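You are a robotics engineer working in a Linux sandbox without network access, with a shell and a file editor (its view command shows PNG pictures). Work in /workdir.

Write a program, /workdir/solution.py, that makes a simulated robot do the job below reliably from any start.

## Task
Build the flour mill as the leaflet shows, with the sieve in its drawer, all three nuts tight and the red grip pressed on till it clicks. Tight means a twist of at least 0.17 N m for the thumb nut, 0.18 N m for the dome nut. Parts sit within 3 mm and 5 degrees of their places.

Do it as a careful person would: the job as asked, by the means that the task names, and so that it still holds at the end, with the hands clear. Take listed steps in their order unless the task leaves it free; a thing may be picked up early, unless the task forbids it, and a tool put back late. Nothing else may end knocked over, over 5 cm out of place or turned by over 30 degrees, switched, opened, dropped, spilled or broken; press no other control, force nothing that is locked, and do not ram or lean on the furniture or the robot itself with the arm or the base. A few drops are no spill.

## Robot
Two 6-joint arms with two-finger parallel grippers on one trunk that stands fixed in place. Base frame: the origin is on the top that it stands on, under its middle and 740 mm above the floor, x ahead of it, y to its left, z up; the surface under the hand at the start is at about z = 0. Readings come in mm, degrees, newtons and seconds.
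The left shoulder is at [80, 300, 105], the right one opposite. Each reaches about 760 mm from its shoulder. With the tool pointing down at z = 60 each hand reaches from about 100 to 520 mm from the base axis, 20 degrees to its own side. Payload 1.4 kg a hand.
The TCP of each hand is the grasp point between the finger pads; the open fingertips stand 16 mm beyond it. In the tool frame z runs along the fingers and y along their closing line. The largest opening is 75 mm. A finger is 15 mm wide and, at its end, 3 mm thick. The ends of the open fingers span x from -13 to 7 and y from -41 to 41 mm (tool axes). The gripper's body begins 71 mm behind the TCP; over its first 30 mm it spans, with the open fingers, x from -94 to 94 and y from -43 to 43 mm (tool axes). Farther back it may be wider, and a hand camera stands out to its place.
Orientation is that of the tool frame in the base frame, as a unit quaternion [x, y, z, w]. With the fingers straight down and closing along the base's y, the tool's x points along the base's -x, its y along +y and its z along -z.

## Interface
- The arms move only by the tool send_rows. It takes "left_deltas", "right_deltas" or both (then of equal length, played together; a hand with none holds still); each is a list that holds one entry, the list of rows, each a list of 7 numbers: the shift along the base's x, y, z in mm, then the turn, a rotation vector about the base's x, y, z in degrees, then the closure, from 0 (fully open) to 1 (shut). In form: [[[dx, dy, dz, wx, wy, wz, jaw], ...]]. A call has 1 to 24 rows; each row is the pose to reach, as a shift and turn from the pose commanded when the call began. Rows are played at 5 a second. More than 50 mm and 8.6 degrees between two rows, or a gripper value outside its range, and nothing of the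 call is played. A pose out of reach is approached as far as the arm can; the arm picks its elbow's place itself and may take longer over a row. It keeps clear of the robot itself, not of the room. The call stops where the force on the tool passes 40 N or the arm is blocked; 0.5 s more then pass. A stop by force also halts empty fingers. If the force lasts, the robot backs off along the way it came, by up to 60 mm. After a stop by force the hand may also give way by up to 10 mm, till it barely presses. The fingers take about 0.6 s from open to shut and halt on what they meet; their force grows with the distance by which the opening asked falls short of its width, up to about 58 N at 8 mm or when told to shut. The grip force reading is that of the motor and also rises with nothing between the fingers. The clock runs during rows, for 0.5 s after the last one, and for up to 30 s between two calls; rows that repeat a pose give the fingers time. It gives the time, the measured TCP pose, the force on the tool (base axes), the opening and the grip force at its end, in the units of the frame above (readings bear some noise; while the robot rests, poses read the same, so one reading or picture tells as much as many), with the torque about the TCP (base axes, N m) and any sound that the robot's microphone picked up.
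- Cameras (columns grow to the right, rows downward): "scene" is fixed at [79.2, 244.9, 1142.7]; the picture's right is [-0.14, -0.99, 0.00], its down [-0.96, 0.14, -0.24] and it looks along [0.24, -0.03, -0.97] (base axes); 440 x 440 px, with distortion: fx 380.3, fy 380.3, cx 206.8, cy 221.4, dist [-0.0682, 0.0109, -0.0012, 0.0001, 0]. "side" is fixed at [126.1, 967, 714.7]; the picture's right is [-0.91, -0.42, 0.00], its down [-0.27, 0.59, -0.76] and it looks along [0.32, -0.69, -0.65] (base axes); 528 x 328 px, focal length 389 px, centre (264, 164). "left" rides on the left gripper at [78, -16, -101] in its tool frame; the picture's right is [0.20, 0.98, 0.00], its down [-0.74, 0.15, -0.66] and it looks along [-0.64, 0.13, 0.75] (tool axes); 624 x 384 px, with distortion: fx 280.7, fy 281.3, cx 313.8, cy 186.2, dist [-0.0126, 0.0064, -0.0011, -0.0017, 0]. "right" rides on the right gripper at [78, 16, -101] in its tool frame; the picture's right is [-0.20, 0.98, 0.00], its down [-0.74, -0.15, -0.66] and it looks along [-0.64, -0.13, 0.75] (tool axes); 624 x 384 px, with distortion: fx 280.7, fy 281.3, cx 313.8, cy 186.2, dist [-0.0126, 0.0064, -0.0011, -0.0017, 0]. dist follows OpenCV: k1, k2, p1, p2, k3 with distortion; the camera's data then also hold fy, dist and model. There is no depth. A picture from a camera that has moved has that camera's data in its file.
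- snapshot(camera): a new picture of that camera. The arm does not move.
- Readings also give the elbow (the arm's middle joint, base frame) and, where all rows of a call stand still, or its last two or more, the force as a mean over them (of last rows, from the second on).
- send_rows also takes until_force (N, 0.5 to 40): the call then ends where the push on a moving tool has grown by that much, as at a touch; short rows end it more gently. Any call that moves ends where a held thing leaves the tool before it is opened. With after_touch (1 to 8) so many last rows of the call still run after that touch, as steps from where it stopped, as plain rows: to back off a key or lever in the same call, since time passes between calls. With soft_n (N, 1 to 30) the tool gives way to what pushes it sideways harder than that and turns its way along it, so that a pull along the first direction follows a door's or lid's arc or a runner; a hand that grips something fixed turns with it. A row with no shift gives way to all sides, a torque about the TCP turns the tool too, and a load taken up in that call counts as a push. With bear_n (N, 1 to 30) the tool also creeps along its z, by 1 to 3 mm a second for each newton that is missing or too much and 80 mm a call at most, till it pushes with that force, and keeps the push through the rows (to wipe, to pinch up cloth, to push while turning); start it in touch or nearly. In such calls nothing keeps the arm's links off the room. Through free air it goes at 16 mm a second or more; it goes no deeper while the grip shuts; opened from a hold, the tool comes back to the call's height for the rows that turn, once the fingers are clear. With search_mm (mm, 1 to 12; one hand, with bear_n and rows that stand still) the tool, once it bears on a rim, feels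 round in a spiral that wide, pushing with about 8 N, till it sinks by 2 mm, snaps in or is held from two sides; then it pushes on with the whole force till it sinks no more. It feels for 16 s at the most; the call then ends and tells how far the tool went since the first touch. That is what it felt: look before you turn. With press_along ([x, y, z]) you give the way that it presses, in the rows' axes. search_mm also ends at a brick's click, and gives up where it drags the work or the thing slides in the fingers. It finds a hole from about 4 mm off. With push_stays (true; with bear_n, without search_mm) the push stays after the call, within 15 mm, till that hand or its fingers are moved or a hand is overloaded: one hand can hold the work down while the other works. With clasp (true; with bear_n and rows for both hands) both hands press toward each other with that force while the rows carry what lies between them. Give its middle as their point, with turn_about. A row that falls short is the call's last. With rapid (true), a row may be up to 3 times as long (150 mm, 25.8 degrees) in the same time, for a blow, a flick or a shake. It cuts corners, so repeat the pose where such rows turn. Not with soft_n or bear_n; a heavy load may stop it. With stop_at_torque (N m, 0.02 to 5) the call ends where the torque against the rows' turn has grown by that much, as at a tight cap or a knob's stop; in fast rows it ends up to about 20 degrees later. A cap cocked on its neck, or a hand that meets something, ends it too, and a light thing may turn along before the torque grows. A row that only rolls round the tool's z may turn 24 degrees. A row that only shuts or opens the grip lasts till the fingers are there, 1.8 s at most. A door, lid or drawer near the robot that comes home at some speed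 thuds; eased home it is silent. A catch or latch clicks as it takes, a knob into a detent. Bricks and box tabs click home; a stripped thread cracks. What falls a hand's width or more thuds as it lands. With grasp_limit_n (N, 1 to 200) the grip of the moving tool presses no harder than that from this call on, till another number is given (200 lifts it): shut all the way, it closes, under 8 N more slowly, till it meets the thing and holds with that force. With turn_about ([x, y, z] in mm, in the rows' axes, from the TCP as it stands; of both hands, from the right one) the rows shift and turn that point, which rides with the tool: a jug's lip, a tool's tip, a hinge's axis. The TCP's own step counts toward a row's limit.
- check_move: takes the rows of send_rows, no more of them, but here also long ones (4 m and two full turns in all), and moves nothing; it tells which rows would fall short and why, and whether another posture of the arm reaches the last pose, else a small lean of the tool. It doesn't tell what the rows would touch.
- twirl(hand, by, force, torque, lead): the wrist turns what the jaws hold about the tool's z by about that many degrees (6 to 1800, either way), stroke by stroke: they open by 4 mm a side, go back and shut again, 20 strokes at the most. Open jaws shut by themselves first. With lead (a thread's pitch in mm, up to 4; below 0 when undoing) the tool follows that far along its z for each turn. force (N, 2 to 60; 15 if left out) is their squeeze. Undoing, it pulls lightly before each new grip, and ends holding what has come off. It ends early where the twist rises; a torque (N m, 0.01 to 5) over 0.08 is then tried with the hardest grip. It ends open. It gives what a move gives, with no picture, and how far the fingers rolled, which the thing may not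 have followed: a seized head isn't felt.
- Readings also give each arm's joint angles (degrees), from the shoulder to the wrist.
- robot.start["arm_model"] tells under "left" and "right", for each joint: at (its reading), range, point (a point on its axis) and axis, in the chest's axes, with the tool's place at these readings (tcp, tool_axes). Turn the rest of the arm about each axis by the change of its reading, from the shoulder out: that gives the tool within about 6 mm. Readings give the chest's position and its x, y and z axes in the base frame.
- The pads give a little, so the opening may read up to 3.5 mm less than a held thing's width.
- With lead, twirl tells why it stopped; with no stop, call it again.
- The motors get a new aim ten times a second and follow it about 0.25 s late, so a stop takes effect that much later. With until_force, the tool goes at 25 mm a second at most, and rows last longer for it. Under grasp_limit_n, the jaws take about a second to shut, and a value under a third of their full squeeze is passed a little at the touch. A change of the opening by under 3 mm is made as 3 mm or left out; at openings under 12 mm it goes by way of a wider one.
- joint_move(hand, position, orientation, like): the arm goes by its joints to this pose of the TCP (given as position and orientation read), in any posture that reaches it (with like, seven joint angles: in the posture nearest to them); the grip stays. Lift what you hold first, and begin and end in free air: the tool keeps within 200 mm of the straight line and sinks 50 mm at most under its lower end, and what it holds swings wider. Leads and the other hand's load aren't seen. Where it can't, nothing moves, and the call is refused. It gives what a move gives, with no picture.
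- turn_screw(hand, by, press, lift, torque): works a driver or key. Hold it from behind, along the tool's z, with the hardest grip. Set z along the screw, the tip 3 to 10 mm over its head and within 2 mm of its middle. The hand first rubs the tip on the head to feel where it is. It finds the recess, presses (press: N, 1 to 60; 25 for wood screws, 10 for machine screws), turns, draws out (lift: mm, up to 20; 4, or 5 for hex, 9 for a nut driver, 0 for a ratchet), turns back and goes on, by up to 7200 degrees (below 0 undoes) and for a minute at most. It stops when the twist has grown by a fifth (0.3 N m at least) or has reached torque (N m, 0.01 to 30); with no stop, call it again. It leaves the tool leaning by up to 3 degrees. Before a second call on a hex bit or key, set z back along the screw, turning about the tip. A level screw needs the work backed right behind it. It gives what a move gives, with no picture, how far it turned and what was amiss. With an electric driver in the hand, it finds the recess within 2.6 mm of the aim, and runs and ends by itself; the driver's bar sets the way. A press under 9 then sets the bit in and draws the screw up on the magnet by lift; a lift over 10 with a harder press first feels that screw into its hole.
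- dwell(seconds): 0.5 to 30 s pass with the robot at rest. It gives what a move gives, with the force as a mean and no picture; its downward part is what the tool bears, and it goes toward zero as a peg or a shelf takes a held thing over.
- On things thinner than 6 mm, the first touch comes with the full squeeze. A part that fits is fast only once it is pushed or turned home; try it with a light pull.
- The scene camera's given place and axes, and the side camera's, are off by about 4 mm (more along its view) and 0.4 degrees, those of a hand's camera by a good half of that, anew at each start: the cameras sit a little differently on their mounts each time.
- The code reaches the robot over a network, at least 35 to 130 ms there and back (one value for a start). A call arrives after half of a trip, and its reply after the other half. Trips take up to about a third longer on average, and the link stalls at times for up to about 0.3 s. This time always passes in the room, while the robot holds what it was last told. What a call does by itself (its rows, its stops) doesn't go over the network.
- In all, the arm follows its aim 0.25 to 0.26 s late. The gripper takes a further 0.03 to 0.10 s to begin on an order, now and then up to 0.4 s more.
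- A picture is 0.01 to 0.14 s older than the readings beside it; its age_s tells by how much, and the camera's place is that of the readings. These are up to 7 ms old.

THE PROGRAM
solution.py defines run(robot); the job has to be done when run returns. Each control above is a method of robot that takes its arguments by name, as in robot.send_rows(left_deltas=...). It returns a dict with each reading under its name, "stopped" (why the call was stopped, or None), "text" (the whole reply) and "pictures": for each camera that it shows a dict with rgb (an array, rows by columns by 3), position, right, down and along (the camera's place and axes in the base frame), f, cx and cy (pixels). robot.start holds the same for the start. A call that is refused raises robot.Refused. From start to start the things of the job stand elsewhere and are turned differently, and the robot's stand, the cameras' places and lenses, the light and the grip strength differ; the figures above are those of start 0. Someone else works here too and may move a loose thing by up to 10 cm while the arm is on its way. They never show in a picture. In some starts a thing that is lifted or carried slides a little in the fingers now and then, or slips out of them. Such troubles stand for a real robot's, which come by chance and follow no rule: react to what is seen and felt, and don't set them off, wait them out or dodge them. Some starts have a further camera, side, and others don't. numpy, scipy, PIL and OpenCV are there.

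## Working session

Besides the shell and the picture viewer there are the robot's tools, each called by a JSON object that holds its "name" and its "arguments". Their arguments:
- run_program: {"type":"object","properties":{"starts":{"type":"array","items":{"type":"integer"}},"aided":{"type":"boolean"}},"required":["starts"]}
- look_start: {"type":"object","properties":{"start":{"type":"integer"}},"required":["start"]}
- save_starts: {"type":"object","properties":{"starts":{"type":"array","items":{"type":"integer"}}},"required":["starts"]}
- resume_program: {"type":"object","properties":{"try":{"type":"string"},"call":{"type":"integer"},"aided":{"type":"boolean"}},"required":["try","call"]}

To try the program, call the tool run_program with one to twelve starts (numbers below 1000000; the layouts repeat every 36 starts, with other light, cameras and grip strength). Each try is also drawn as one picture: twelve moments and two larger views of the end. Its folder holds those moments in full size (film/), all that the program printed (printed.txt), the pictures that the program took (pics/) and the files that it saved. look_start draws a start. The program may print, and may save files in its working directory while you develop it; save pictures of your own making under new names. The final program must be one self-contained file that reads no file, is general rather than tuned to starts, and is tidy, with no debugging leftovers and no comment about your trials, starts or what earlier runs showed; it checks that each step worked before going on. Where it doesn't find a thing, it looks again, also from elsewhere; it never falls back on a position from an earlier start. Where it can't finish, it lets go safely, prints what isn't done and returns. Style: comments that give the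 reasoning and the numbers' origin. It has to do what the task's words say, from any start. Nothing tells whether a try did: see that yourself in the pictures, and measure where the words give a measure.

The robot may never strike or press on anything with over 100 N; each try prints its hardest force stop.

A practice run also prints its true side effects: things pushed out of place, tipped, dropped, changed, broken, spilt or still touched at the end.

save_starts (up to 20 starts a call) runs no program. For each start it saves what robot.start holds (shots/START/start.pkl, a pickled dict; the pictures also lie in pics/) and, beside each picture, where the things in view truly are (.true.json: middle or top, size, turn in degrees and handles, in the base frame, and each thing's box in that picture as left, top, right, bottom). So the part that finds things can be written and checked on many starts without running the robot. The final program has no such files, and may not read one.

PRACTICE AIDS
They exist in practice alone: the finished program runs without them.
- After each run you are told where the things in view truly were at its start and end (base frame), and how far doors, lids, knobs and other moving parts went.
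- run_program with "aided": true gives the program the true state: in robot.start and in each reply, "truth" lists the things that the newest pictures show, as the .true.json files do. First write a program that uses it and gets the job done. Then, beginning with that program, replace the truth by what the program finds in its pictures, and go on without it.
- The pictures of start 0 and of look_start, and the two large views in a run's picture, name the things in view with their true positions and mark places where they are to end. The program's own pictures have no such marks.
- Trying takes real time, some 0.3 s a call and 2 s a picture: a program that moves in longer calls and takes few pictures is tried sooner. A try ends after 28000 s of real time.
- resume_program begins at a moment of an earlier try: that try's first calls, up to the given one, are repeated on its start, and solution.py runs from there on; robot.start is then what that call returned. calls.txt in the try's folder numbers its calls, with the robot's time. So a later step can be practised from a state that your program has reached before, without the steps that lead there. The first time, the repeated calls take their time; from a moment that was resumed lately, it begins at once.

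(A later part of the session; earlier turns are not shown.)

```bash
cd /workdir; cat src/p30_frames.py src/p40_vision.py
```

```text
# ----------------------------------------------------------------------------
# What is where. The arms' readings are off by degrees, so the arms' errors,
# the cameras' mounts and the things' poses are all estimated together, as a
# tree of frames with one covariance (an extended Kalman filter).
# ----------------------------------------------------------------------------


class Belief:
    def __init__(self):
        self.cov = np.zeros((0, 0))
        self.frames = []

    def add(self, frame, spread):
        n = len(self.cov)
        self.cov = block_diag(self.cov, np.diag(np.square(spread, dtype=float)))
        self.frames.append(frame)
        return slice(n, len(self.cov))

    def link(self, frame, other):
        """How all the errors move `frame` against `other`, in the frame's own axes."""
        return adjoint(inverse(frame.pose)) @ (frame.motion() - other.motion())

    def learn(self, link, weight, pull):
        """Take in a measurement of link @ errors, given as its information matrix and vector."""
        shared = self.cov @ link.T
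        gain = shared @ np.linalg.inv(np.eye(len(link)) + weight @ link @ shared)
        self.cov -= gain @ weight @ shared.T
        self.cov = (self.cov + self.cov.T) / 2
        step = gain @ pull
        for frame in self.frames:
            frame.correct(step[frame.rows])


class Frame:
    """A pose that is fixed to its parent frame (None: the table) and known only roughly."""

    def __init__(self, belief, parent, local, spread):
        self.belief, self.parent, self.local = belief, parent, local
        self.rows = belief.add(self, spread)

    @property
    def pose(self):
        return self.parent.pose @ self.local if self.parent else self.local

    @property
    def place(self):
        return self.pose[:3, 3]

    def rides_on(self, frame):
        return self.parent is not None and (self.parent is frame or self.parent.rides_on(frame))

    def motion(self):
        """How all the errors move this frame (6 rows, as from `adjoint`)."""
        motion = self.parent.motion() if self.parent else np.zeros((6, len(self.belief.cov)))
        motion[:, self.rows] = self.own_motion()
        return motion

    def own_motion(self):
        return adjoint(self.pose)

    def correct(self, step):
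        if step.any():
            self.local = nudged(self.local, step)

    def loosen(self, spread):
        self.belief.cov[self.rows, self.rows] += np.diag(np.square(spread, dtype=float))

    def put(self, parent, local, spread):
        """Forget what was known and start again from this pose."""
        self.parent, self.local = parent, local
        self.belief.cov[self.rows, :] = self.belief.cov[:, self.rows] = 0
        self.loosen(spread)

    def hand_to(self, parent):
        """From now on ride with another frame; what is known about the pose is kept."""
        T, cov = self.pose, self.belief.cov
        link = adjoint(inverse(T)) @ (self.motion() - (parent.motion() if parent else 0))
        shared = link @ cov
        cov[self.rows, :], cov[:, self.rows] = shared, shared.T
        cov[self.rows, self.rows] = shared @ link.T
        self.parent, self.local = parent, inverse(parent.pose) @ T if parent else T


class Thing(Frame):
    def __init__(self, belief, kind):
        super().__init__(belief, None, np.eye(4), np.zeros(6))
        self.kind, self.solids = kind, SHAPES.get(kind, [])
        self.known = False


# The arm's geometry, reduced from robot.start["arm_model"]: a yaw joint, three pitch joints, a wrist
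# yaw and a roll. Joint angles here are zero with the upper arm upright.
ARM_BASE = {"left": np.array([60.0, 300.0, 105.0]), "right": np.array([60.0, -300.0, 105.0])}
SHOULDER, UPPER_ARM = np.array([20.0, 0.0, 0.0]), 264.0
FOREARM, WRIST, TCP = np.array([245.0, 0.0, 60.0]), 74.0, np.array([44.0, 0.0, 166.3])
JOINT_LOW = np.array([-148.0, -88, 2, -88, -88, -118])
JOINT_HIGH = np.array([148.0, 118, 175, 88, 88, 118])
FINGERS_DOWN = np.diag([-1.0, 1.0, -1.0])


def linkage(q):
    """The tool's pose, a point on each joint's axis and those axes, all from the arm's base."""
    turret = rz(q[0])
    shoulder = turret @ SHOULDER
    elbow = shoulder + turret @ ry(q[1])[:, 2] * UPPER_ARM
    pitch = elbow + turret @ ry(q[1] + q[2] - 90) @ FOREARM
    link = turret @ ry(q[1] + q[2] + q[3] - 180)
    wrist = pitch - link[:, 2] * WRIST
    rolled = link @ rx(q[4])
    axes = rolled @ rz(q[5]) @ FINGERS_DOWN
    points = np.array([np.zeros(3), shoulder, elbow, pitch, wrist, wrist])
    across = turret[:, 1]
    return pose(wrist + axes @ TCP, axes), points, np.array([UP, across, across, across, link[:, 0], rolled[:, 2]])


def solve_joints(T):
    """The joint angles for a tool pose given from the arm's base, or None if it is too far."""
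    wrist = T[:3, 3] - T[:3, :3] @ TCP
    turret = rz(bearing(wrist))
    M = turret.T @ T[:3, :3] @ FINGERS_DOWN
    slope = math.degrees(math.atan2(M[0, 2], M[2, 2]))
    x, _, z = turret.T @ wrist + ry(slope)[:, 2] * WRIST - SHOULDER
    fore = math.hypot(FOREARM[0], FOREARM[2])
    cosine = (x * x + z * z - UPPER_ARM ** 2 - fore ** 2) / (2 * UPPER_ARM * fore)
    if abs(cosine) > 1:
        return None
    bend = math.acos(cosine)
    q1 = math.degrees(math.atan2(x, z) - math.atan2(fore * math.sin(bend), UPPER_ARM + fore * cosine))
    q2 = math.degrees(bend + math.atan2(FOREARM[2], FOREARM[0]))
    return np.array([bearing(wrist), q1, q2, wrap(slope + 180 - q1 - q2),
                     -math.degrees(math.asin(min(1.0, max(-1.0, M[1, 2])))), bearing(M[1, 1::-1])])


def joint_room(q):
    return -99.0 if q is None else min((q - JOINT_LOW).min(), (JOINT_HIGH - q).min())


def gravity_torques(q):
    """N m on each joint from rough link masses; the joints sag in proportion."""
    T, points, axes = linkage(q)
    middles = np.vstack([(points[1:4] + points[2:5]) / 2, points[4], carry(T, (-39, 0, -96))])
    weights = np.array([1.47, 0.98, 0.47, 0.4, 0.75]) * 9.81e-3
    levers = middles[None] - points[:, None]
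    beyond = np.arange(5)[None] + 1 >= np.arange(6)[:, None]
    moments = ((levers[..., 0] * axes[:, None, 1] - levers[..., 1] * axes[:, None, 0]) * weights * beyond)
    return moments.sum(1)


class Joints(Frame):
    """The tool as the joints carry it: each joint truly stands off its reading by an offset and a sag."""

    def __init__(self, belief, base):
        # Offsets of some 1.5 degrees, and sags in degrees per N m, as pictures of the kit from many
        # postures give them.
        self.errors = np.r_[np.zeros(6), 0, 0.05, 0.05, 0.4, 0.7, 0]
        self.read, self.torques = np.zeros(6), np.zeros(6)
        super().__init__(belief, base, np.eye(4), [1.8] * 6 + [0, 0.04, 0.05, 0.3, 0.4, 0])

    def truly(self, read):
        return read + self.errors[:6] + self.errors[6:] * gravity_torques(read)

    def set(self, read):
        self.read, self.torques = read, gravity_torques(read)
        self.local, self.points, self.axes = linkage(self.truly(read))

    def own_motion(self):
        turns = adjoint(self.parent.pose) @ np.c_[np.cross(self.points, self.axes) * math.radians(1), self.axes].T
        return np.c_[turns, turns * self.torques]

    def correct(self, step):
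        if step.any():
            self.errors = self.errors + step
            self.set(self.read)
# ----------------------------------------------------------------------------
# Seeing. A thing is measured by fitting the edges of its model to a picture.
# ----------------------------------------------------------------------------

# Each material's tone (see Picture) less that of the table, and its spread, from pictures of the kit.
TONES = {
    "black": ((-1.05, -0.18, -0.33), (0.35, 0.11, 0.12)),
    "brass": ((-0.25, 0.28, 0.72), (0.42, 0.15, 0.24)),
    "brown": ((-0.48, 0.38, 0.12), (0.35, 0.07, 0.10)),
    "copper": ((-0.50, 0.86, 0.39), (0.30, 0.11, 0.14)),
    "cream": ((0.18, -0.17, -0.24), (0.26, 0.055, 0.07)),
    "green": ((-0.68, -0.70, -0.07), (0.33, 0.18, 0.12)),
    "grey": ((-0.60, -0.13, -0.23), (0.28, 0.10, 0.12)),
    "mesh": ((0.04, -0.26, -0.37), (0.22, 0.06, 0.07)),
    "red": ((-0.62, 1.15, -0.17), (0.33, 0.24, 0.15)),
    "white": ((0.25, -0.24, -0.32), (0.40, 0.07, 0.07)),
    "wood": ((-0.17, 0.16, 0.11), (0.25, 0.05, 0.07)),
}
TONE_MIX = np.array([(0.25, 0.5, 0.25), (2.0, -2.0, 0), (0, 1.5, -1.5)], np.float32).T


def sample(image, pixels):
    """The image's values at a two-dimensional array of pixels."""
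    return cv2.remap(image, pixels.astype(np.float32), None, cv2.INTER_LINEAR, borderMode=cv2.BORDER_REPLICATE)


class Picture:
    """One picture with its lens; `reported` is the camera's pose as the robot gives it."""

    def __init__(self, data):
        self.rgb = np.ascontiguousarray(data["rgb"], np.uint8)
        axes = np.c_[data["right"], data["down"], data["along"]]
        self.reported = pose(data["position"], Rotation.from_matrix(axes).as_matrix())
        self.focal = np.array([data["f"], data.get("fy", data["f"])], float)
        self.centre = np.array([data["cx"], data["cy"]], float)
        self.dist = np.array(data.get("dist", np.zeros(5)), float)
        self.size = np.array(self.rgb.shape[1::-1])
        # Log colour turns shading into an offset. Brightness comes first; the two colour
        # differences are stretched because they mark a part's outline better than shadows do.
        self.light = cv2.GaussianBlur(self.rgb.astype(np.float32), (0, 0), 0.6) + 20
        self.tone = np.log(self.light) @ TONE_MIX
        self.table = np.zeros(3, np.float32)
        self.maps = {}

    def project(self, points):
        """Pixels of points given in the camera's frame."""
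        depth = np.maximum(points[..., 2], 1e-3)
        x, y = np.clip(points[..., 0] / depth, -2, 2), np.clip(points[..., 1] / depth, -2, 2)
        k1, k2, p1, p2, k3 = self.dist
        r2 = x * x + y * y
        g = 1 + r2 * (k1 + r2 * (k2 + r2 * k3))
        u = x * g + 2 * p1 * x * y + p2 * (r2 + 2 * x * x)
        v = y * g + p1 * (r2 + 2 * y * y) + 2 * p2 * x * y
        return np.stack([u, v], -1) * self.focal + self.centre

    def rays(self, pixels):
        """Directions, in the camera's frame, in which these pixels look."""
        K = np.array([[self.focal[0], 0, self.centre[0]], [0, self.focal[1], self.centre[1]], [0, 0, 1]])
        flat = cv2.undistortPoints(np.asarray(pixels, float).reshape(-1, 1, 2), K, self.dist)[:, 0]
        return unit(np.c_[flat, np.ones(len(flat))])

    def inside(self, pixels, margin=1):
        return ((pixels >= margin) & (pixels <= self.size - 1 - margin)).all(-1)

    def grain(self, blur):
        """At each pixel the edge direction's double angle, as a vector of length 0 (flat) to 1 (sharp)."""
        if ("grain", blur) not in self.maps:
            if "tensor" not in self.maps:
                gx, gy = cv2.Sobel(self.tone, -1, 1, 0) / 8, cv2.Sobel(self.tone, -1, 0, 1) / 8
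                xx, yy, xy = (gx * gx).sum(2), (gy * gy).sum(2), (gx * gy).sum(2)
                # The table's wood grain has slopes up to about 0.03 a pixel.
                self.maps["tensor"] = np.dstack([xx - yy, 2 * xy]) / (xx + yy + 0.04 ** 2)[..., None]
            # Blurring spreads a thin edge out; the factor restores its height.
            self.maps["grain", blur] = cv2.GaussianBlur(self.maps["tensor"], (0, 0), blur) * math.hypot(1, blur / 1.3)
        return self.maps["grain", blur]

    def likeness(self, colour, blur):
        """At each pixel, from 0 to 1, how much it looks like this material."""
        if (colour, blur) not in self.maps:
            if blur:
                self.maps[colour, blur] = cv2.GaussianBlur(self.likeness(colour, 0), (0, 0), blur)
            else:
                mean, spread = np.array(TONES[colour], np.float32)
                far = np.square((self.tone - self.table - mean) / spread).sum(2)
                self.maps[colour, 0] = 1 / (1 + np.square(far / 6))
        return self.maps[colour, blur]

    def nearest_edges(self, pixels, normals, reach):
        """How far along each normal the best edge lies, and how clear it is (0 to 1)."""
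        steps = np.arange(-reach - 1, reach + 1.01, 0.5)
        line = pixels[:, None] + normals[:, None] * steps[:, None]
        along = (normals @ [[0, 1], [-1, 0]])[:, None]
        # The logarithm would shift a blurred edge toward its dark side, so here it is made linear.
        light = sum(sample(self.light, line + along * k) for k in (-1, 0, 1))
        tone = light / light.mean(1, keepdims=True) @ TONE_MIX
        slope, steps = norm(tone[:, 4:] - tone[:, :-4], axis=2) / 2, steps[2:-2]
        peak = np.zeros(slope.shape, bool)
        peak[:, 1:-1] = (slope[:, 1:-1] >= slope[:, 2:]) & (slope[:, 1:-1] > slope[:, :-2])
        liking = np.minimum(slope, 0.25) * np.exp(-0.5 * (steps / (0.6 * reach)) ** 2)
        i, j = np.arange(len(pixels)), (peak * liking).argmax(1).clip(1, len(steps) - 2)
        a, b, c = slope[i, j - 1], slope[i, j], slope[i, j + 1]
        offset = steps[j] + 0.25 * (a - c) / np.minimum(a - 2 * b + c, -1e-6)
        return offset * peak[i, j], peak[i, j] * b * b / (b * b + 0.06 ** 2)


class Sight:
    """How solids at a pose should show in a picture: points on their edges, on their faces and
    just outside them, all in the solids' own frame. `others` are (solids, pose) that may hide them."""

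    def __init__(self, picture, eye, solids, T, others):
        self.picture, self.view = picture, inverse(eye) @ T
        self.eye = inverse(self.view)[:3, 3]
        self.bodies = [(solids, np.eye(4))] + [(s, inverse(T) @ other) for s, other in others]
        drawn = [s for s in solids if s.drawn]
        self.pixel = norm(self.eye - drawn[0].middle) / picture.focal[0]  # mm a pixel
        edges = [s.edges(self.eye, min(6.0, 2.5 * self.pixel)) for s in drawn]
        points, tangents = (np.vstack(e) for e in zip(*edges))
        keep = (carry(self.view, points)[:, 2] > 20) & picture.inside(self.pixels(points), 3)
        if keep.any():
            keep[keep] = self.unhidden(points[keep])
        self.points, pixels = points[keep], self.pixels(points[keep])
        self.normals = unit(self.pixels(self.points + 0.1 * tangents[keep]) - pixels) @ [[0, 1], [-1, 0]]
        self.faces = None

    def unhidden(self, points):
        """Points that are in the open, and not so near a hiding thing's rim as to be mixed up with it."""
        rays = points - self.eye
        far = norm(rays, axis=1)
        free = cast(self.bodies, self.eye, unit(rays))[0] > far - 1.0
        for aside in np.vstack([self.view[:2, :3], -self.view[:2, :3]]) * 2.0 * self.pixel:
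            free[free] = cast(self.bodies[1:], self.eye, unit(rays[free] + aside))[0] > far[free] - 6.0
        return free

    def contrasts(self):
        """1 for edge points with different materials on their two sides, less for creases in one."""
        pixels = self.pixels(self.points)
        sides = [cast(self.bodies, self.eye, self.picture.rays(pixels + k * self.normals) @ self.view[:3, :3])[2]
                 for k in (-1.5, 1.5)]
        return np.where((sides[0] == sides[1]) & (sides[0] != ""), 0.3, 1.0)

    def pixels(self, points, nudge=None):
        return self.picture.project(carry(self.view if nudge is None else nudged(self.view, nudge), points))

    def slopes(self, points):
        """How the points' pixels move as the solids are nudged: points by 2 by 6."""
        here = self.pixels(points)
        return np.stack([(self.pixels(points, step) - here) * 100 for step in np.eye(6) / 100], -1)

    def paint(self):
        """For each material, points that should show it and points close by that should not."""
        if self.faces is None:
            pixels = self.pixels(self.points)
            step = max(1.0, math.sqrt(np.prod(np.ptp(pixels, axis=0) + 1)) / 18)
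            u, v = (np.arange(a - 3 * step, b + 3 * step, step) for a, b in zip(pixels.min(0), pixels.max(0)))
            grid = np.stack(np.meshgrid(u, v), -1).reshape(-1, 2)
            rays = self.picture.rays(grid) @ self.view[:3, :3]
            depth, owner, colour = cast(self.bodies, self.eye, rays)
            own, seen = owner == 0, self.picture.inside(grid)
            self.faces = []
            for name in sorted(set(colour[own & seen]) & set(TONES)):
                on = own & seen & (colour == name)
                near = cv2.dilate(on.reshape(len(v), -1).astype(np.uint8), np.ones((5, 5))).ravel() > 0
                off = near & seen & (colour != name) & (depth > np.median(depth[on]) - 40)
                points = self.eye + rays * np.where(on, depth, np.median(depth[on]))[:, None]
                self.faces.append((name, points[on], points[off], on.sum() / (own & seen).sum()))
        return self.faces

    def scores(self, place, blur):
        """Edge and colour agreement of many trial poses; place(points) gives their pixels in each."""
        some = slice(None, None, len(self.points) // 120 + 1)
        nx, ny = self.normals[some].T
        grain = sample(self.picture.grain(blur), place(self.points[some]))
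        edge = (grain * np.c_[nx * nx - ny * ny, 2 * nx * ny]).sum(2).mean(1)
        fill = np.zeros(len(edge))
        for name, on, off, share in self.paint():
            likeness = self.picture.likeness(name, blur)
            fill += share * sample(likeness, place(on[::len(on) // 50 + 1])).mean(1)
            if len(off) > 5:
                fill -= share * sample(likeness, place(off[::len(off) // 40 + 1])).mean(1)
        return edge, fill

    def modes(self, cov):
        """The covariance as nudges of one sigma each, sorted by how many pixels they move the outline."""
        values, vectors = np.linalg.eigh(cov)
        root = vectors * np.sqrt(np.maximum(values, 1e-12))
        moves = self.slopes(self.points[::len(self.points) // 30 + 1]).reshape(-1, 6) @ root
        _, sizes, mix = np.linalg.svd(moves / math.sqrt(len(moves) / 2), full_matrices=False)
        return root @ mix.T, sizes

    def search(self, cov, random):
        """The nudge, within some three sigma, that agrees best with the picture: trials are strewn
        widely on a blurred picture, then ever closer round the best ones on sharper ones."""
        modes, sizes = self.modes(cov)
        if sizes[0] < 0.8:
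            return np.zeros(6)
        blur = 4.0 if sizes[0] > 16 else 2.0 if sizes[0] > 4 else 1.0
        count = int(np.clip(12 * np.prod(np.maximum(1, sizes / blur)), 200, 4000))
        trials = random.normal(size=(count, 6)) * 1.4 * (sizes > 0.3)
        trials[0] = 0
        for spread in (2.0 * blur, 1.2 * blur, 0.6 * blur, 0.6, None):
            edge, fill = self.scores(lambda p: self.pixels(p) + np.moveaxis(self.slopes(p) @ modes @ trials.T, 2, 0),
                                     blur)
            best = trials[np.argsort(0.006 * np.square(trials).sum(1) - edge - fill)[:12]]
            if spread is None:
                return modes @ best[0]
            blur = max(1.0, blur / 2)
            width = np.minimum(0.7, spread / np.maximum(sizes, 1e-6)) * (sizes > 0.3)
            trials = np.vstack([best, np.repeat(best, 20, axis=0) + random.normal(size=(240, 6)) * width])


Fit = collections.namedtuple("Fit", "nudge weight pull edge fill count surprise score good")


def fit(picture, eye, solids, T, others, cov, random):
    """Measure solids that should be at pose T, give or take a nudge of covariance cov.
    Returns None if they can't be in view."""
    sight = Sight(picture, eye, solids, T, others)
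    if len(sight.points) < 12:
        return None
    nudge = sight.search(cov, random)
    if nudge.any():
        sight = Sight(picture, eye, solids, nudged(T, nudge), others)
        if len(sight.points) < 12:
            return None
    first = nudge
    slopes = (sight.slopes(sight.points) * sight.normals[..., None]).sum(1)
    for reach in (3.0, 2.5, 2.0, 2.0):
        offset, clear = picture.nearest_edges(sight.pixels(sight.points, nudge - first), sight.normals, reach)
        # Edges are found to 0.4 pixels, but neighbours err together, so each counts as for 0.7.
        weights = clear / (1 + np.square(offset / (0.3 * reach))) / 0.7 ** 2
        weight = slopes.T @ (slopes * weights[:, None])
        pull = slopes.T @ (weights * offset) + weight @ nudge
        nudge = cov @ np.linalg.solve(np.eye(6) + weight @ cov, pull)
    fill = sight.scores(lambda p: sight.pixels(p, nudge - first)[None], 1.0)[1][0]
    share = sum(face[3] for face in sight.paint())
    edge = np.average(clear * np.exp(-0.5 * np.square(offset / 0.8)), weights=sight.contrasts())
    # However many edge points there are, the model's own errors leave a quarter of a pixel. And as its
    # size may be 0.3 mm off, the size of its image tells the distance only roughly.
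    middle = sight.points.mean(0)
    centre, far = adjoint(pose(middle)), np.r_[middle - sight.eye, 0, 0, 0]
    far *= 0.3 / norm(sight.points - middle, axis=1).mean()
    floor = centre @ (np.diag(np.square([0.25 * sight.pixel] * 3 + [0.1] * 3)) + np.outer(far, far)) @ centre.T
    damping = np.linalg.inv(np.eye(6) + weight @ floor)
    fill = fill / share if share > 0.3 else None
    surprise = nudge @ np.linalg.solve(cov + 1e-4 * np.eye(6), nudge)
    # In the hand's shadow a pale part takes on the table's colour, so many clear edges count alone.
    sure = edge > 0.57 and len(sight.points) > 70
    least = 0.32 if solids[0].colour == "mirror" else 0.42  # a mirror's outline is faint in places
    good = bool(surprise < 36 and (sure or edge > least and (fill is None or fill > 0.12)))
    return Fit(nudge, damping @ weight, damping @ pull, edge, fill, len(sight.points), surprise,
               edge + 0.3 * (fill or 0), good)
```

```bash
cd /workdir; cat src/p50_arm.py src/p55_clear.py src/p60_world.py
```

```text
# ----------------------------------------------------------------------------
# Moving an arm. Poses here are true poses as far as the belief knows them;
# they are turned into the robot's own terms only when rows are sent.
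# ----------------------------------------------------------------------------


class Trouble(Exception):
    """A step did not work; it may be tried again."""


SLACK = np.array([0.6, 0.6, 0.6, 0.17, 0.17, 0.17])  # what the arm's error model leaves unexplained


def read_pose(reply, side):
    return pose(reply[side + "_position"], Rotation.from_quat(reply[side + "_orientation"]).as_matrix())


class Arm:
    def __init__(self, world, side):
        self.world, self.side, belief = world, side, world.belief
        start = world.robot.start
        self.origin = pose(ARM_BASE[side])
        self.aim = self.read = read_pose(start, side)  # commanded and measured pose, in the robot's terms
        self.base = Frame(belief, None, self.origin, [5, 5, 5, 1, 1, 0.3])
        self.joints = Joints(belief, self.base)
        self.joints.set(solve_joints(inverse(self.origin) @ self.read))
        self.tool = Frame(belief, self.joints, np.eye(4), SLACK)
        self.mount = inverse(self.read) @ Picture(start["pictures"][side]).reported
        self.eye = Frame(belief, self.tool, self.mount, [1.4, 1.4, 3.2, 0.2, 0.2, 0.2])
        self.opening = self.width = float(start[side + "_gripper_width"])  # asked and measured
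        self.force, self.torque = np.zeros(3), np.zeros(3)
        self.held = None

    @property
    def pose(self):
        return self.tool.pose

    def note(self, read):
        """Take in a new reading. The farther the arm went, the less the old slack tells of the new."""
        q = solve_joints(inverse(self.origin) @ read)
        if q is None:
            return
        way = norm(q - self.joints.read)
        self.read = read
        self.joints.set(q)
        if way > 0.1:
            keep, cov, rows = math.exp(-way / 20), self.world.belief.cov, self.tool.rows
            cov[rows, :] *= keep
            cov[:, rows] *= keep
            self.tool.local = nudged(np.eye(4), keep * difference(self.tool.local, np.eye(4)))
            self.tool.loosen(SLACK * math.sqrt(1 - keep * keep))
            self.joints.loosen([0.004 * math.sqrt(way)] * 6 + [0] * 6)

    def joints_for(self, T):
        """The joint readings at which the tool truly stands at T; None where it can't."""
        q = solve_joints(inverse(self.base.pose) @ T @ inverse(self.tool.local))
        return None if q is None else 2 * q - self.joints.truly(q - self.joints.errors[:6]) - self.joints.errors[:6]

    def load(self):
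        return [(body_of(t.kind), inverse(self.pose) @ t.pose) for t in self.world.things if t.rides_on(self.tool)]

    def keeps_level(self):
        return len(self.load()) > 1

    def radial(self, place):
        return bearing(place - self.origin[:3, 3])

    def command(self, q):
        return self.origin @ linkage(q)[0]

    def rows(self, aims, openings):
        return [[*(T[:3, 3] - self.aim[:3, 3]).tolist(), *turn_vector(T[:3, :3] @ self.aim[:3, :3].T).tolist(),
                 float(np.clip(1 - opening / FULL_OPENING, 0, 1))] for T, opening in zip(aims, openings)]

    def send(self, aims, openings=None, **options):
        """Play rows; returns why they stopped early, if they did."""
        openings = openings or [self.opening] * len(aims)
        for i in range(0, len(aims), 24):
            part = slice(i, i + 24)
            reply = self.world.call("send_rows", **{self.side + "_deltas": [self.rows(aims[part], openings[part])]},
                                    **options)
            stopped = reply["stopped"] or next((key for key in reply if "out of reach" in key), None)
            self.aim, self.opening = aims[part][-1], openings[part][-1]
            # After a stop, or where the tool gave way, the robot's command is where the tool is.
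            if stopped or "bear_n" in options or "soft_n" in options:
                self.aim = self.read
            if stopped:
                return stopped
        return None

    def grip(self, opening, **options):
        self.send([self.aim], [opening], **options)
        return self.width

    def follow(self, corners, step=30.0, turn=6.0, **options):
        """Go through these joint readings, straight between them in joint space."""
        q, aims = solve_joints(inverse(self.origin) @ self.aim), []
        for goal in corners:
            probe = [self.command(q + (goal - q) * t) for t in np.linspace(0, 1, 9)]
            moves = np.array([difference(b, a) for a, b in zip(probe, probe[1:])])
            n = int(8.3 * max(norm(moves[:, :3], axis=1).max() / step, norm(moves[:, 3:], axis=1).max() / turn)) + 1
            aims += [self.command(q + (goal - q) * k / n) for k in range(1, n + 1)]
            q = goal
        # Half a step at each end, so that the soft arm neither jerks nor swings on.
        if len(aims) > 1:
            aims = [between(self.aim, aims[0], 0.4), *aims[:-1], between(aims[-2], aims[-1], 0.7), aims[-1]]
        return self.send(aims + aims[-1:], **options)

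    def travel(self, T):
        """To the true pose T, round whatever is in the way."""
        goal = self.joints_for(T)
        if joint_room(goal) < 0.3:
            raise Trouble("out of reach")
        stopped = self.follow(Space(self).route(goal, self.world.random))
        if stopped:
            raise Trouble(f"the {self.side} arm was stopped on its way: {stopped}")

    def aim_for(self, T):
        q = self.joints_for(T)
        if joint_room(q) < 0.3:
            raise Trouble("out of reach")
        return self.command(q)

    def line_to(self, aim, step, start=None):
        start = self.aim if start is None else start
        move = difference(aim, start)
        n = int(max(norm(move[:3]) / step, norm(move[3:]) / 4.0)) + 1
        return [between(start, aim, k / n) for k in range(1, n + 1)]

    def move(self, T, step=15.0, **options):
        """Straight to the true pose T."""
        aims = self.line_to(self.aim_for(T), step)
        return self.send(aims + aims[-1:], **options)

    def push(self, T, step=15.0, **options):
        """Move the command by as much as the tool is short of T, keeping the lag that friction gives."""
        want = self.aim_for(T)
        aim = pose(self.aim[:3, 3] + want[:3, 3] - self.read[:3, 3],
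                   want[:3, :3] @ self.read[:3, :3].T @ self.aim[:3, :3])
        aims = self.line_to(aim, step)
        return self.send(aims + aims[-1:], **options)


def between(T0, T1, t):
    return nudged(T0, difference(T1, T0) * t)
# ----------------------------------------------------------------------------
# Keeping clear of things.
# ----------------------------------------------------------------------------


class Body:
    """Solids with points on their edges, for measuring the gap to another body."""

    def __init__(self, solids, gap=6.0):
        self.solids = [s for s in solids if s.reach > 0 and s.colour]
        self.points = skin(self.solids, gap)
        self.middle = (self.points.min(0) + self.points.max(0)) / 2
        self.reach = norm(self.points - self.middle, axis=1).max()

    def distance(self, points, enough):
        """The least distance of the points from this body, or `enough` if it is more."""
        points = points[np.square(points - self.middle).sum(1) < (self.reach + enough) ** 2]
        for solid in self.solids if len(points) else ():
            near = points[np.square(points - solid.middle).sum(1) < (solid.reach + max(enough, 0)) ** 2]
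            if len(near):
                enough = min(enough, solid.distance(near).min())
        return enough

    def gap(self, T, other, other_T, enough):
        D = inverse(T) @ other_T
        if norm(carry(D, other.middle) - self.middle) > self.reach + other.reach + enough:
            return enough
        enough = self.distance(carry(D, other.points), enough)
        return other.distance(carry(inverse(D), self.points), enough)


@functools.lru_cache(maxsize=None)
def body_of(kind):
    return Body(SHAPES[kind])


@functools.lru_cache(maxsize=None)
def fingers_body(opening):
    return Body([Hull(c, "hand") for side in (-1, 1) for c in finger_corners(side, opening)], 8.0)


# The rails, the motor on the roll axis and the camera on its boom, as the other hand's camera shows them.
PALM = Body([box(-94, 10, -45, 45, -100, -62, "hand"), tube(32, 0, -170, -100, "hand", (-44, 0)),
             box(0, 75, -30, 30, -135, -108, "hand"), box(68, 100, -35, 35, -135, -95, "hand")], 12.0)
LINK_RADIUS = 42.0


def link_points(base, q, first=1):
    """Points along the middles of an arm's links."""
    points = carry(base, linkage(q)[1][first:5])
    return np.vstack([a + np.outer(np.linspace(0, 1, int(norm(b - a) / 25) + 2), b - a)
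                      for a, b in zip(points, points[1:])])


class Space:
    """What one arm has to keep clear of, as things stand now."""

    def __init__(self, arm, without=(), more=()):
        world = arm.world
        self.arm, self.base = arm, arm.base.pose
        self.bodies = [(body_of(t.kind), t.pose) for t in world.things
                       if t.known and t not in without and not t.rides_on(arm.tool)] + world.obstacles + list(more)
        other = world.other(arm)
        self.bodies += [(PALM, other.pose), (fingers_body(round(other.width)), other.pose)]
        self.links = link_points(other.base.pose, other.joints.read, 0)
        self.middles = np.array([carry(T, body.middle) for body, T in self.bodies])
        self.reaches = np.array([body.reach for body, _ in self.bodies])

    def gap_of(self, body, T, enough):
        near = norm(self.middles - carry(T, body.middle), axis=1) < self.reaches + body.reach + enough
        for i in np.flatnonzero(near):
            enough = body.gap(T, *self.bodies[i], enough)
        return enough

    def gap(self, q, opening, load=(), enough=15.0, tips=True):
        """The least gap at these joint readings. `load` lists (body, pose in the tool's frame).
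        Without `tips` the fingers and the load may be at the table."""
        q = self.arm.joints.truly(q)
        T = self.base @ linkage(q)[0]
        links = link_points(self.base, q)
        for body, at in [(PALM, T), (fingers_body(round(opening)), T)] + [(b, T @ G) for b, G in load]:
            if tips or body is PALM:
                enough = min(enough, carry(at, body.points)[:, 2].min())
            # The palm is allowed 4 mm less, as the big joints' errors act on it by a long lever.
            enough = self.gap_of(body, at, enough + 4) - 4 if body is PALM else self.gap_of(body, at, enough)
        own = np.vstack([self.base[:3, 3] - np.outer((0, 35, 70), UP), links[:9]])
        hand = carry(T, PALM.points[::5])
        enough = min(enough, cdist(hand, np.vstack([own, self.links])).min() - LINK_RADIUS - 10,
                     cdist(links, self.links).min() - 2 * LINK_RADIUS - 10)
        near = cdist(self.middles, links).min(1) < self.reaches + LINK_RADIUS + enough
        for i in np.flatnonzero(near):
            body, at = self.bodies[i]
            enough = body.distance(carry(inverse(at), links), enough + LINK_RADIUS) - LINK_RADIUS
        return enough

    def free_between(self, q0, q1, margin, opening, load):
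        """Is the straight way in joint space clear? The wider a gap, the longer the next stride."""
        speed = np.abs(q1 - q0) @ np.radians([560, 560, 420, 260, 210, 150])  # bounds any point's way
        t = 0.0
        while t < 1:
            gap = self.gap(q0 + t * (q1 - q0), opening, load, 60.0)
            if gap < margin:
                return False
            t += max(10.0, 1.5 * (gap - margin)) / max(speed, 1.0)
        return True

    def route(self, goal, random):
        """Joint readings to go through to the goal: straight if possible, else over the top."""
        arm = self.arm
        opening, load, start = arm.width, arm.load(), arm.joints.read
        margin = min(14.0, self.gap(start, opening, load) - 2, self.gap(goal, opening, load) - 2)

        def raised(q, height, inward=0.0):
            T = self.base @ linkage(q)[0]
            out = heading(arm.radial(T[:3, 3]))
            T = shifted(T, UP * height - out * inward)
            for lean in (0, 8, 16, 24, 32, 44)[:3 if arm.keeps_level() else 6]:  # leaning out reaches higher
                high = arm.joints_for(turned(T, np.cross(out, UP) * lean, T[:3, 3]))
                if joint_room(high) > 2:
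                    return high
            return None

        @functools.lru_cache(maxsize=None)
        def free(a, b):
            return self.free_between(np.array(a), np.array(b), margin, opening, load)

        low = [(self.base @ linkage(q)[0])[2, 3] for q in (start, goal)]
        ways = [[]] + [[raised(q, max(0, level - z), inward) for q, z in zip((start, goal), low)]
                       for inward in (0, 60) for level in (110, 150, 190, 230, 270, 310)]
        for attempt in range(300):
            if attempt >= len(ways):
                t = random.uniform(0.2, 0.8)
                ways.append([raised(start, random.uniform(10, 200), random.uniform(-40, 100)),
                             raised(start + t * (goal - start), random.uniform(40, 260), random.uniform(-40, 160)),
                             raised(goal, random.uniform(10, 200), random.uniform(-40, 100))])
            way = [start] + [q for q in ways[attempt] if q is not None] + [goal]
            legs = [(tuple(a), tuple(b)) for a, b in zip(way, way[1:])]
            if all(free(*leg) for leg in legs):
                return way[1:]
        raise Trouble("no clear way")
# ----------------------------------------------------------------------------
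# The world as the program knows it, and how pictures improve that.
# ----------------------------------------------------------------------------

KIT = ["case", "drawer", "sieve", "rack", "shaft", "pillar", "pillar", "cone", "ring", "hopper", "bridge",
       "thumb nut", "thumb nut", "bush", "spacer", "crank", "dome nut", "grip"]


TALL = ("shaft", "pillar")


def pose_spread(shifts, turns, about):
    """Nudges of one sigma each, as columns, with the turns taken about a point."""
    return adjoint(pose(about)) @ np.diag([*shifts, *turns])


def lying(kind, shift, turn):
    """The spread of a thing that lies flat on the table."""
    return np.array([shift, shift, 0.05, 0.05, 0.05, 0 if kind in ROUND else turn])


class World:
    def __init__(self, robot):
        self.robot, self.belief = robot, Belief()
        self.random = np.random.default_rng(0)
        self.things = [Thing(self.belief, kind) for kind in KIT]
        self.obstacles = []
        self.arms = {side: Arm(self, side) for side in ARM_BASE}
        self.tones, self.heard = {}, ""

    def all(self, kind):
        return [thing for thing in self.things if thing.kind == kind]

    def the(self, kind):
        return self.all(kind)[0]

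    def other(self, arm):
        return next(a for a in self.arms.values() if a is not arm)

    def call(self, name, **arguments):
        try:
            reply = getattr(self.robot, name)(**arguments)
        except self.robot.Refused as refusal:
            raise Trouble(f"{name} was refused: {refusal}") from None
        for side, arm in self.arms.items():
            if side + "_position" in reply:
                arm.note(read_pose(reply, side))
                arm.width = float(reply[side + "_gripper_width"])
                arm.force = np.array(reply.get(side + "_mean force", reply[side + "_wrist_force"]), float)
                arm.torque = np.array(reply[side + "_ft_torque"], float)
        return reply

    def hiders(self, but=None):
        """All that may stand between a camera and a thing."""
        bodies = [(t.solids, t.pose) for t in self.things if t.known and t is not but]
        return bodies + [([s for s in hand_solids(round(arm.width, 1)) if s.reach], arm.pose)
                         for arm in self.arms.values()]

    def balance(self, picture, camera, eye):
        """Cameras differ in brightness and colour cast, so colours are judged against the table's."""
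        pixels = np.stack(np.meshgrid(*(np.arange(4, n, 12) for n in picture.size)), -1).reshape(-1, 2)
        rays = picture.rays(pixels) @ eye[:3, :3].T
        x, y, _ = (eye[:3, 3] - rays * (eye[2, 3] / np.minimum(rays[:, 2:], -1e-6))).T
        bare = (x > 0) & (x < 500) & (np.abs(y) < 500)
        bare[bare] = cast(self.hiders(), eye[:3, 3], rays[bare])[1] < 0
        if bare.sum() > 60 or camera not in self.tones and bare.any():
            self.tones[camera] = np.median(picture.tone[pixels[bare, 1], pixels[bare, 0]], axis=0)
        picture.table = self.tones.get(camera, np.median(picture.tone, axis=(0, 1)))

    def snapshot(self, arm):
        picture = Picture(self.call("snapshot", camera=arm.side)["pictures"][arm.side])
        arm.note(picture.reported @ inverse(arm.mount))  # given to more digits than the reading
        self.balance(picture, arm.side, arm.eye.pose)
        return picture

    def set_mount(self, arm, picture):
        """The fingers are at a known place in the tool's frame: they show how the camera sits."""
        link = self.belief.link(arm.tool, arm.eye)
        found = fit(picture, arm.eye.pose, hand_solids(round(arm.width, 1)), arm.pose, [],
                    link @ self.belief.cov @ link.T, self.random)
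        if found and found.edge > 0.4:
            self.belief.learn(link, found.weight, found.pull)

    def doubt(self, thing):
        """The covariance of what may have happened to a thing unseen: a slide between the fingers,
        a nudge on the table, or a part not being quite down."""
        if any(thing is arm.held for arm in self.arms.values()):
            slide = adjoint(inverse(thing.local)) @ pose_spread((3, 0.3, 3), (0.5, 5, 0.5), (0, 0, FINGER_TIP - 4))
            return slide @ slide.T + np.diag(np.square([0, 0, 10 if thing.kind in TALL else 2, 0, 0, 0]))
        return np.diag(np.square([0.5, 0.5, 4, 2, 2, 0] if thing.parent else lying(thing.kind, 6, 5)))

    def measure(self, picture, eye, thing, wary=False):
        """Fit one thing to a picture and learn from it. True if it was seen, False if it is not
        where it should be, None if it is out of view. When wary, a wider search is made as well."""
        link = self.belief.link(thing, eye)
        cov = link @ self.belief.cov @ link.T
        scene = picture, eye.pose, thing.solids, thing.pose, self.hiders(thing)
        found = fit(*scene, cov, self.random)
        if found is None or found.count < 20:
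            return None
        if wary:
            doubt = self.doubt(thing)
            wide = fit(*scene, cov + doubt, self.random)
            if wide and wide.good and wide.count > 0.5 * found.count and wide.score > found.score + 0.06:
                self.belief.cov[thing.rows, thing.rows] += doubt
                found = wide
        self.log_fit(picture, eye, thing, found, wary and found is wide)
        if found.good:
            self.belief.learn(link, found.weight, found.pull)
        return found.good

    def log_fit(self, *details):
        pass

    def look(self, arm, *wanted, extra=2):
        """Take a picture with a hand's camera and measure the wanted things, after the `extra` others
        that show largest, which steady the estimate. Tells whether all the wanted ones were seen."""
        picture = self.snapshot(arm)
        eye = inverse(arm.eye.pose)
        sizes = {}
        for thing in self.things:
            body = body_of(thing.kind)
            middle = carry(eye @ thing.pose, body.middle)
            if thing in wanted or thing.known and 0 < middle[2] < 420 and picture.inside(picture.project(middle)):
                sizes[thing] = body.reach / norm(middle) * (1.0 if thing.solids[0].colour in TONES else 0.2)
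        order = sorted(sizes, key=sizes.get, reverse=True)
        spare = [thing for thing in order if thing not in wanted][extra:]
        self.seen = {thing: self.measure(picture, arm.eye, thing, thing in wanted[:1])
                     for thing in order if thing not in spare}
        return all(self.seen[thing] for thing in wanted)
```

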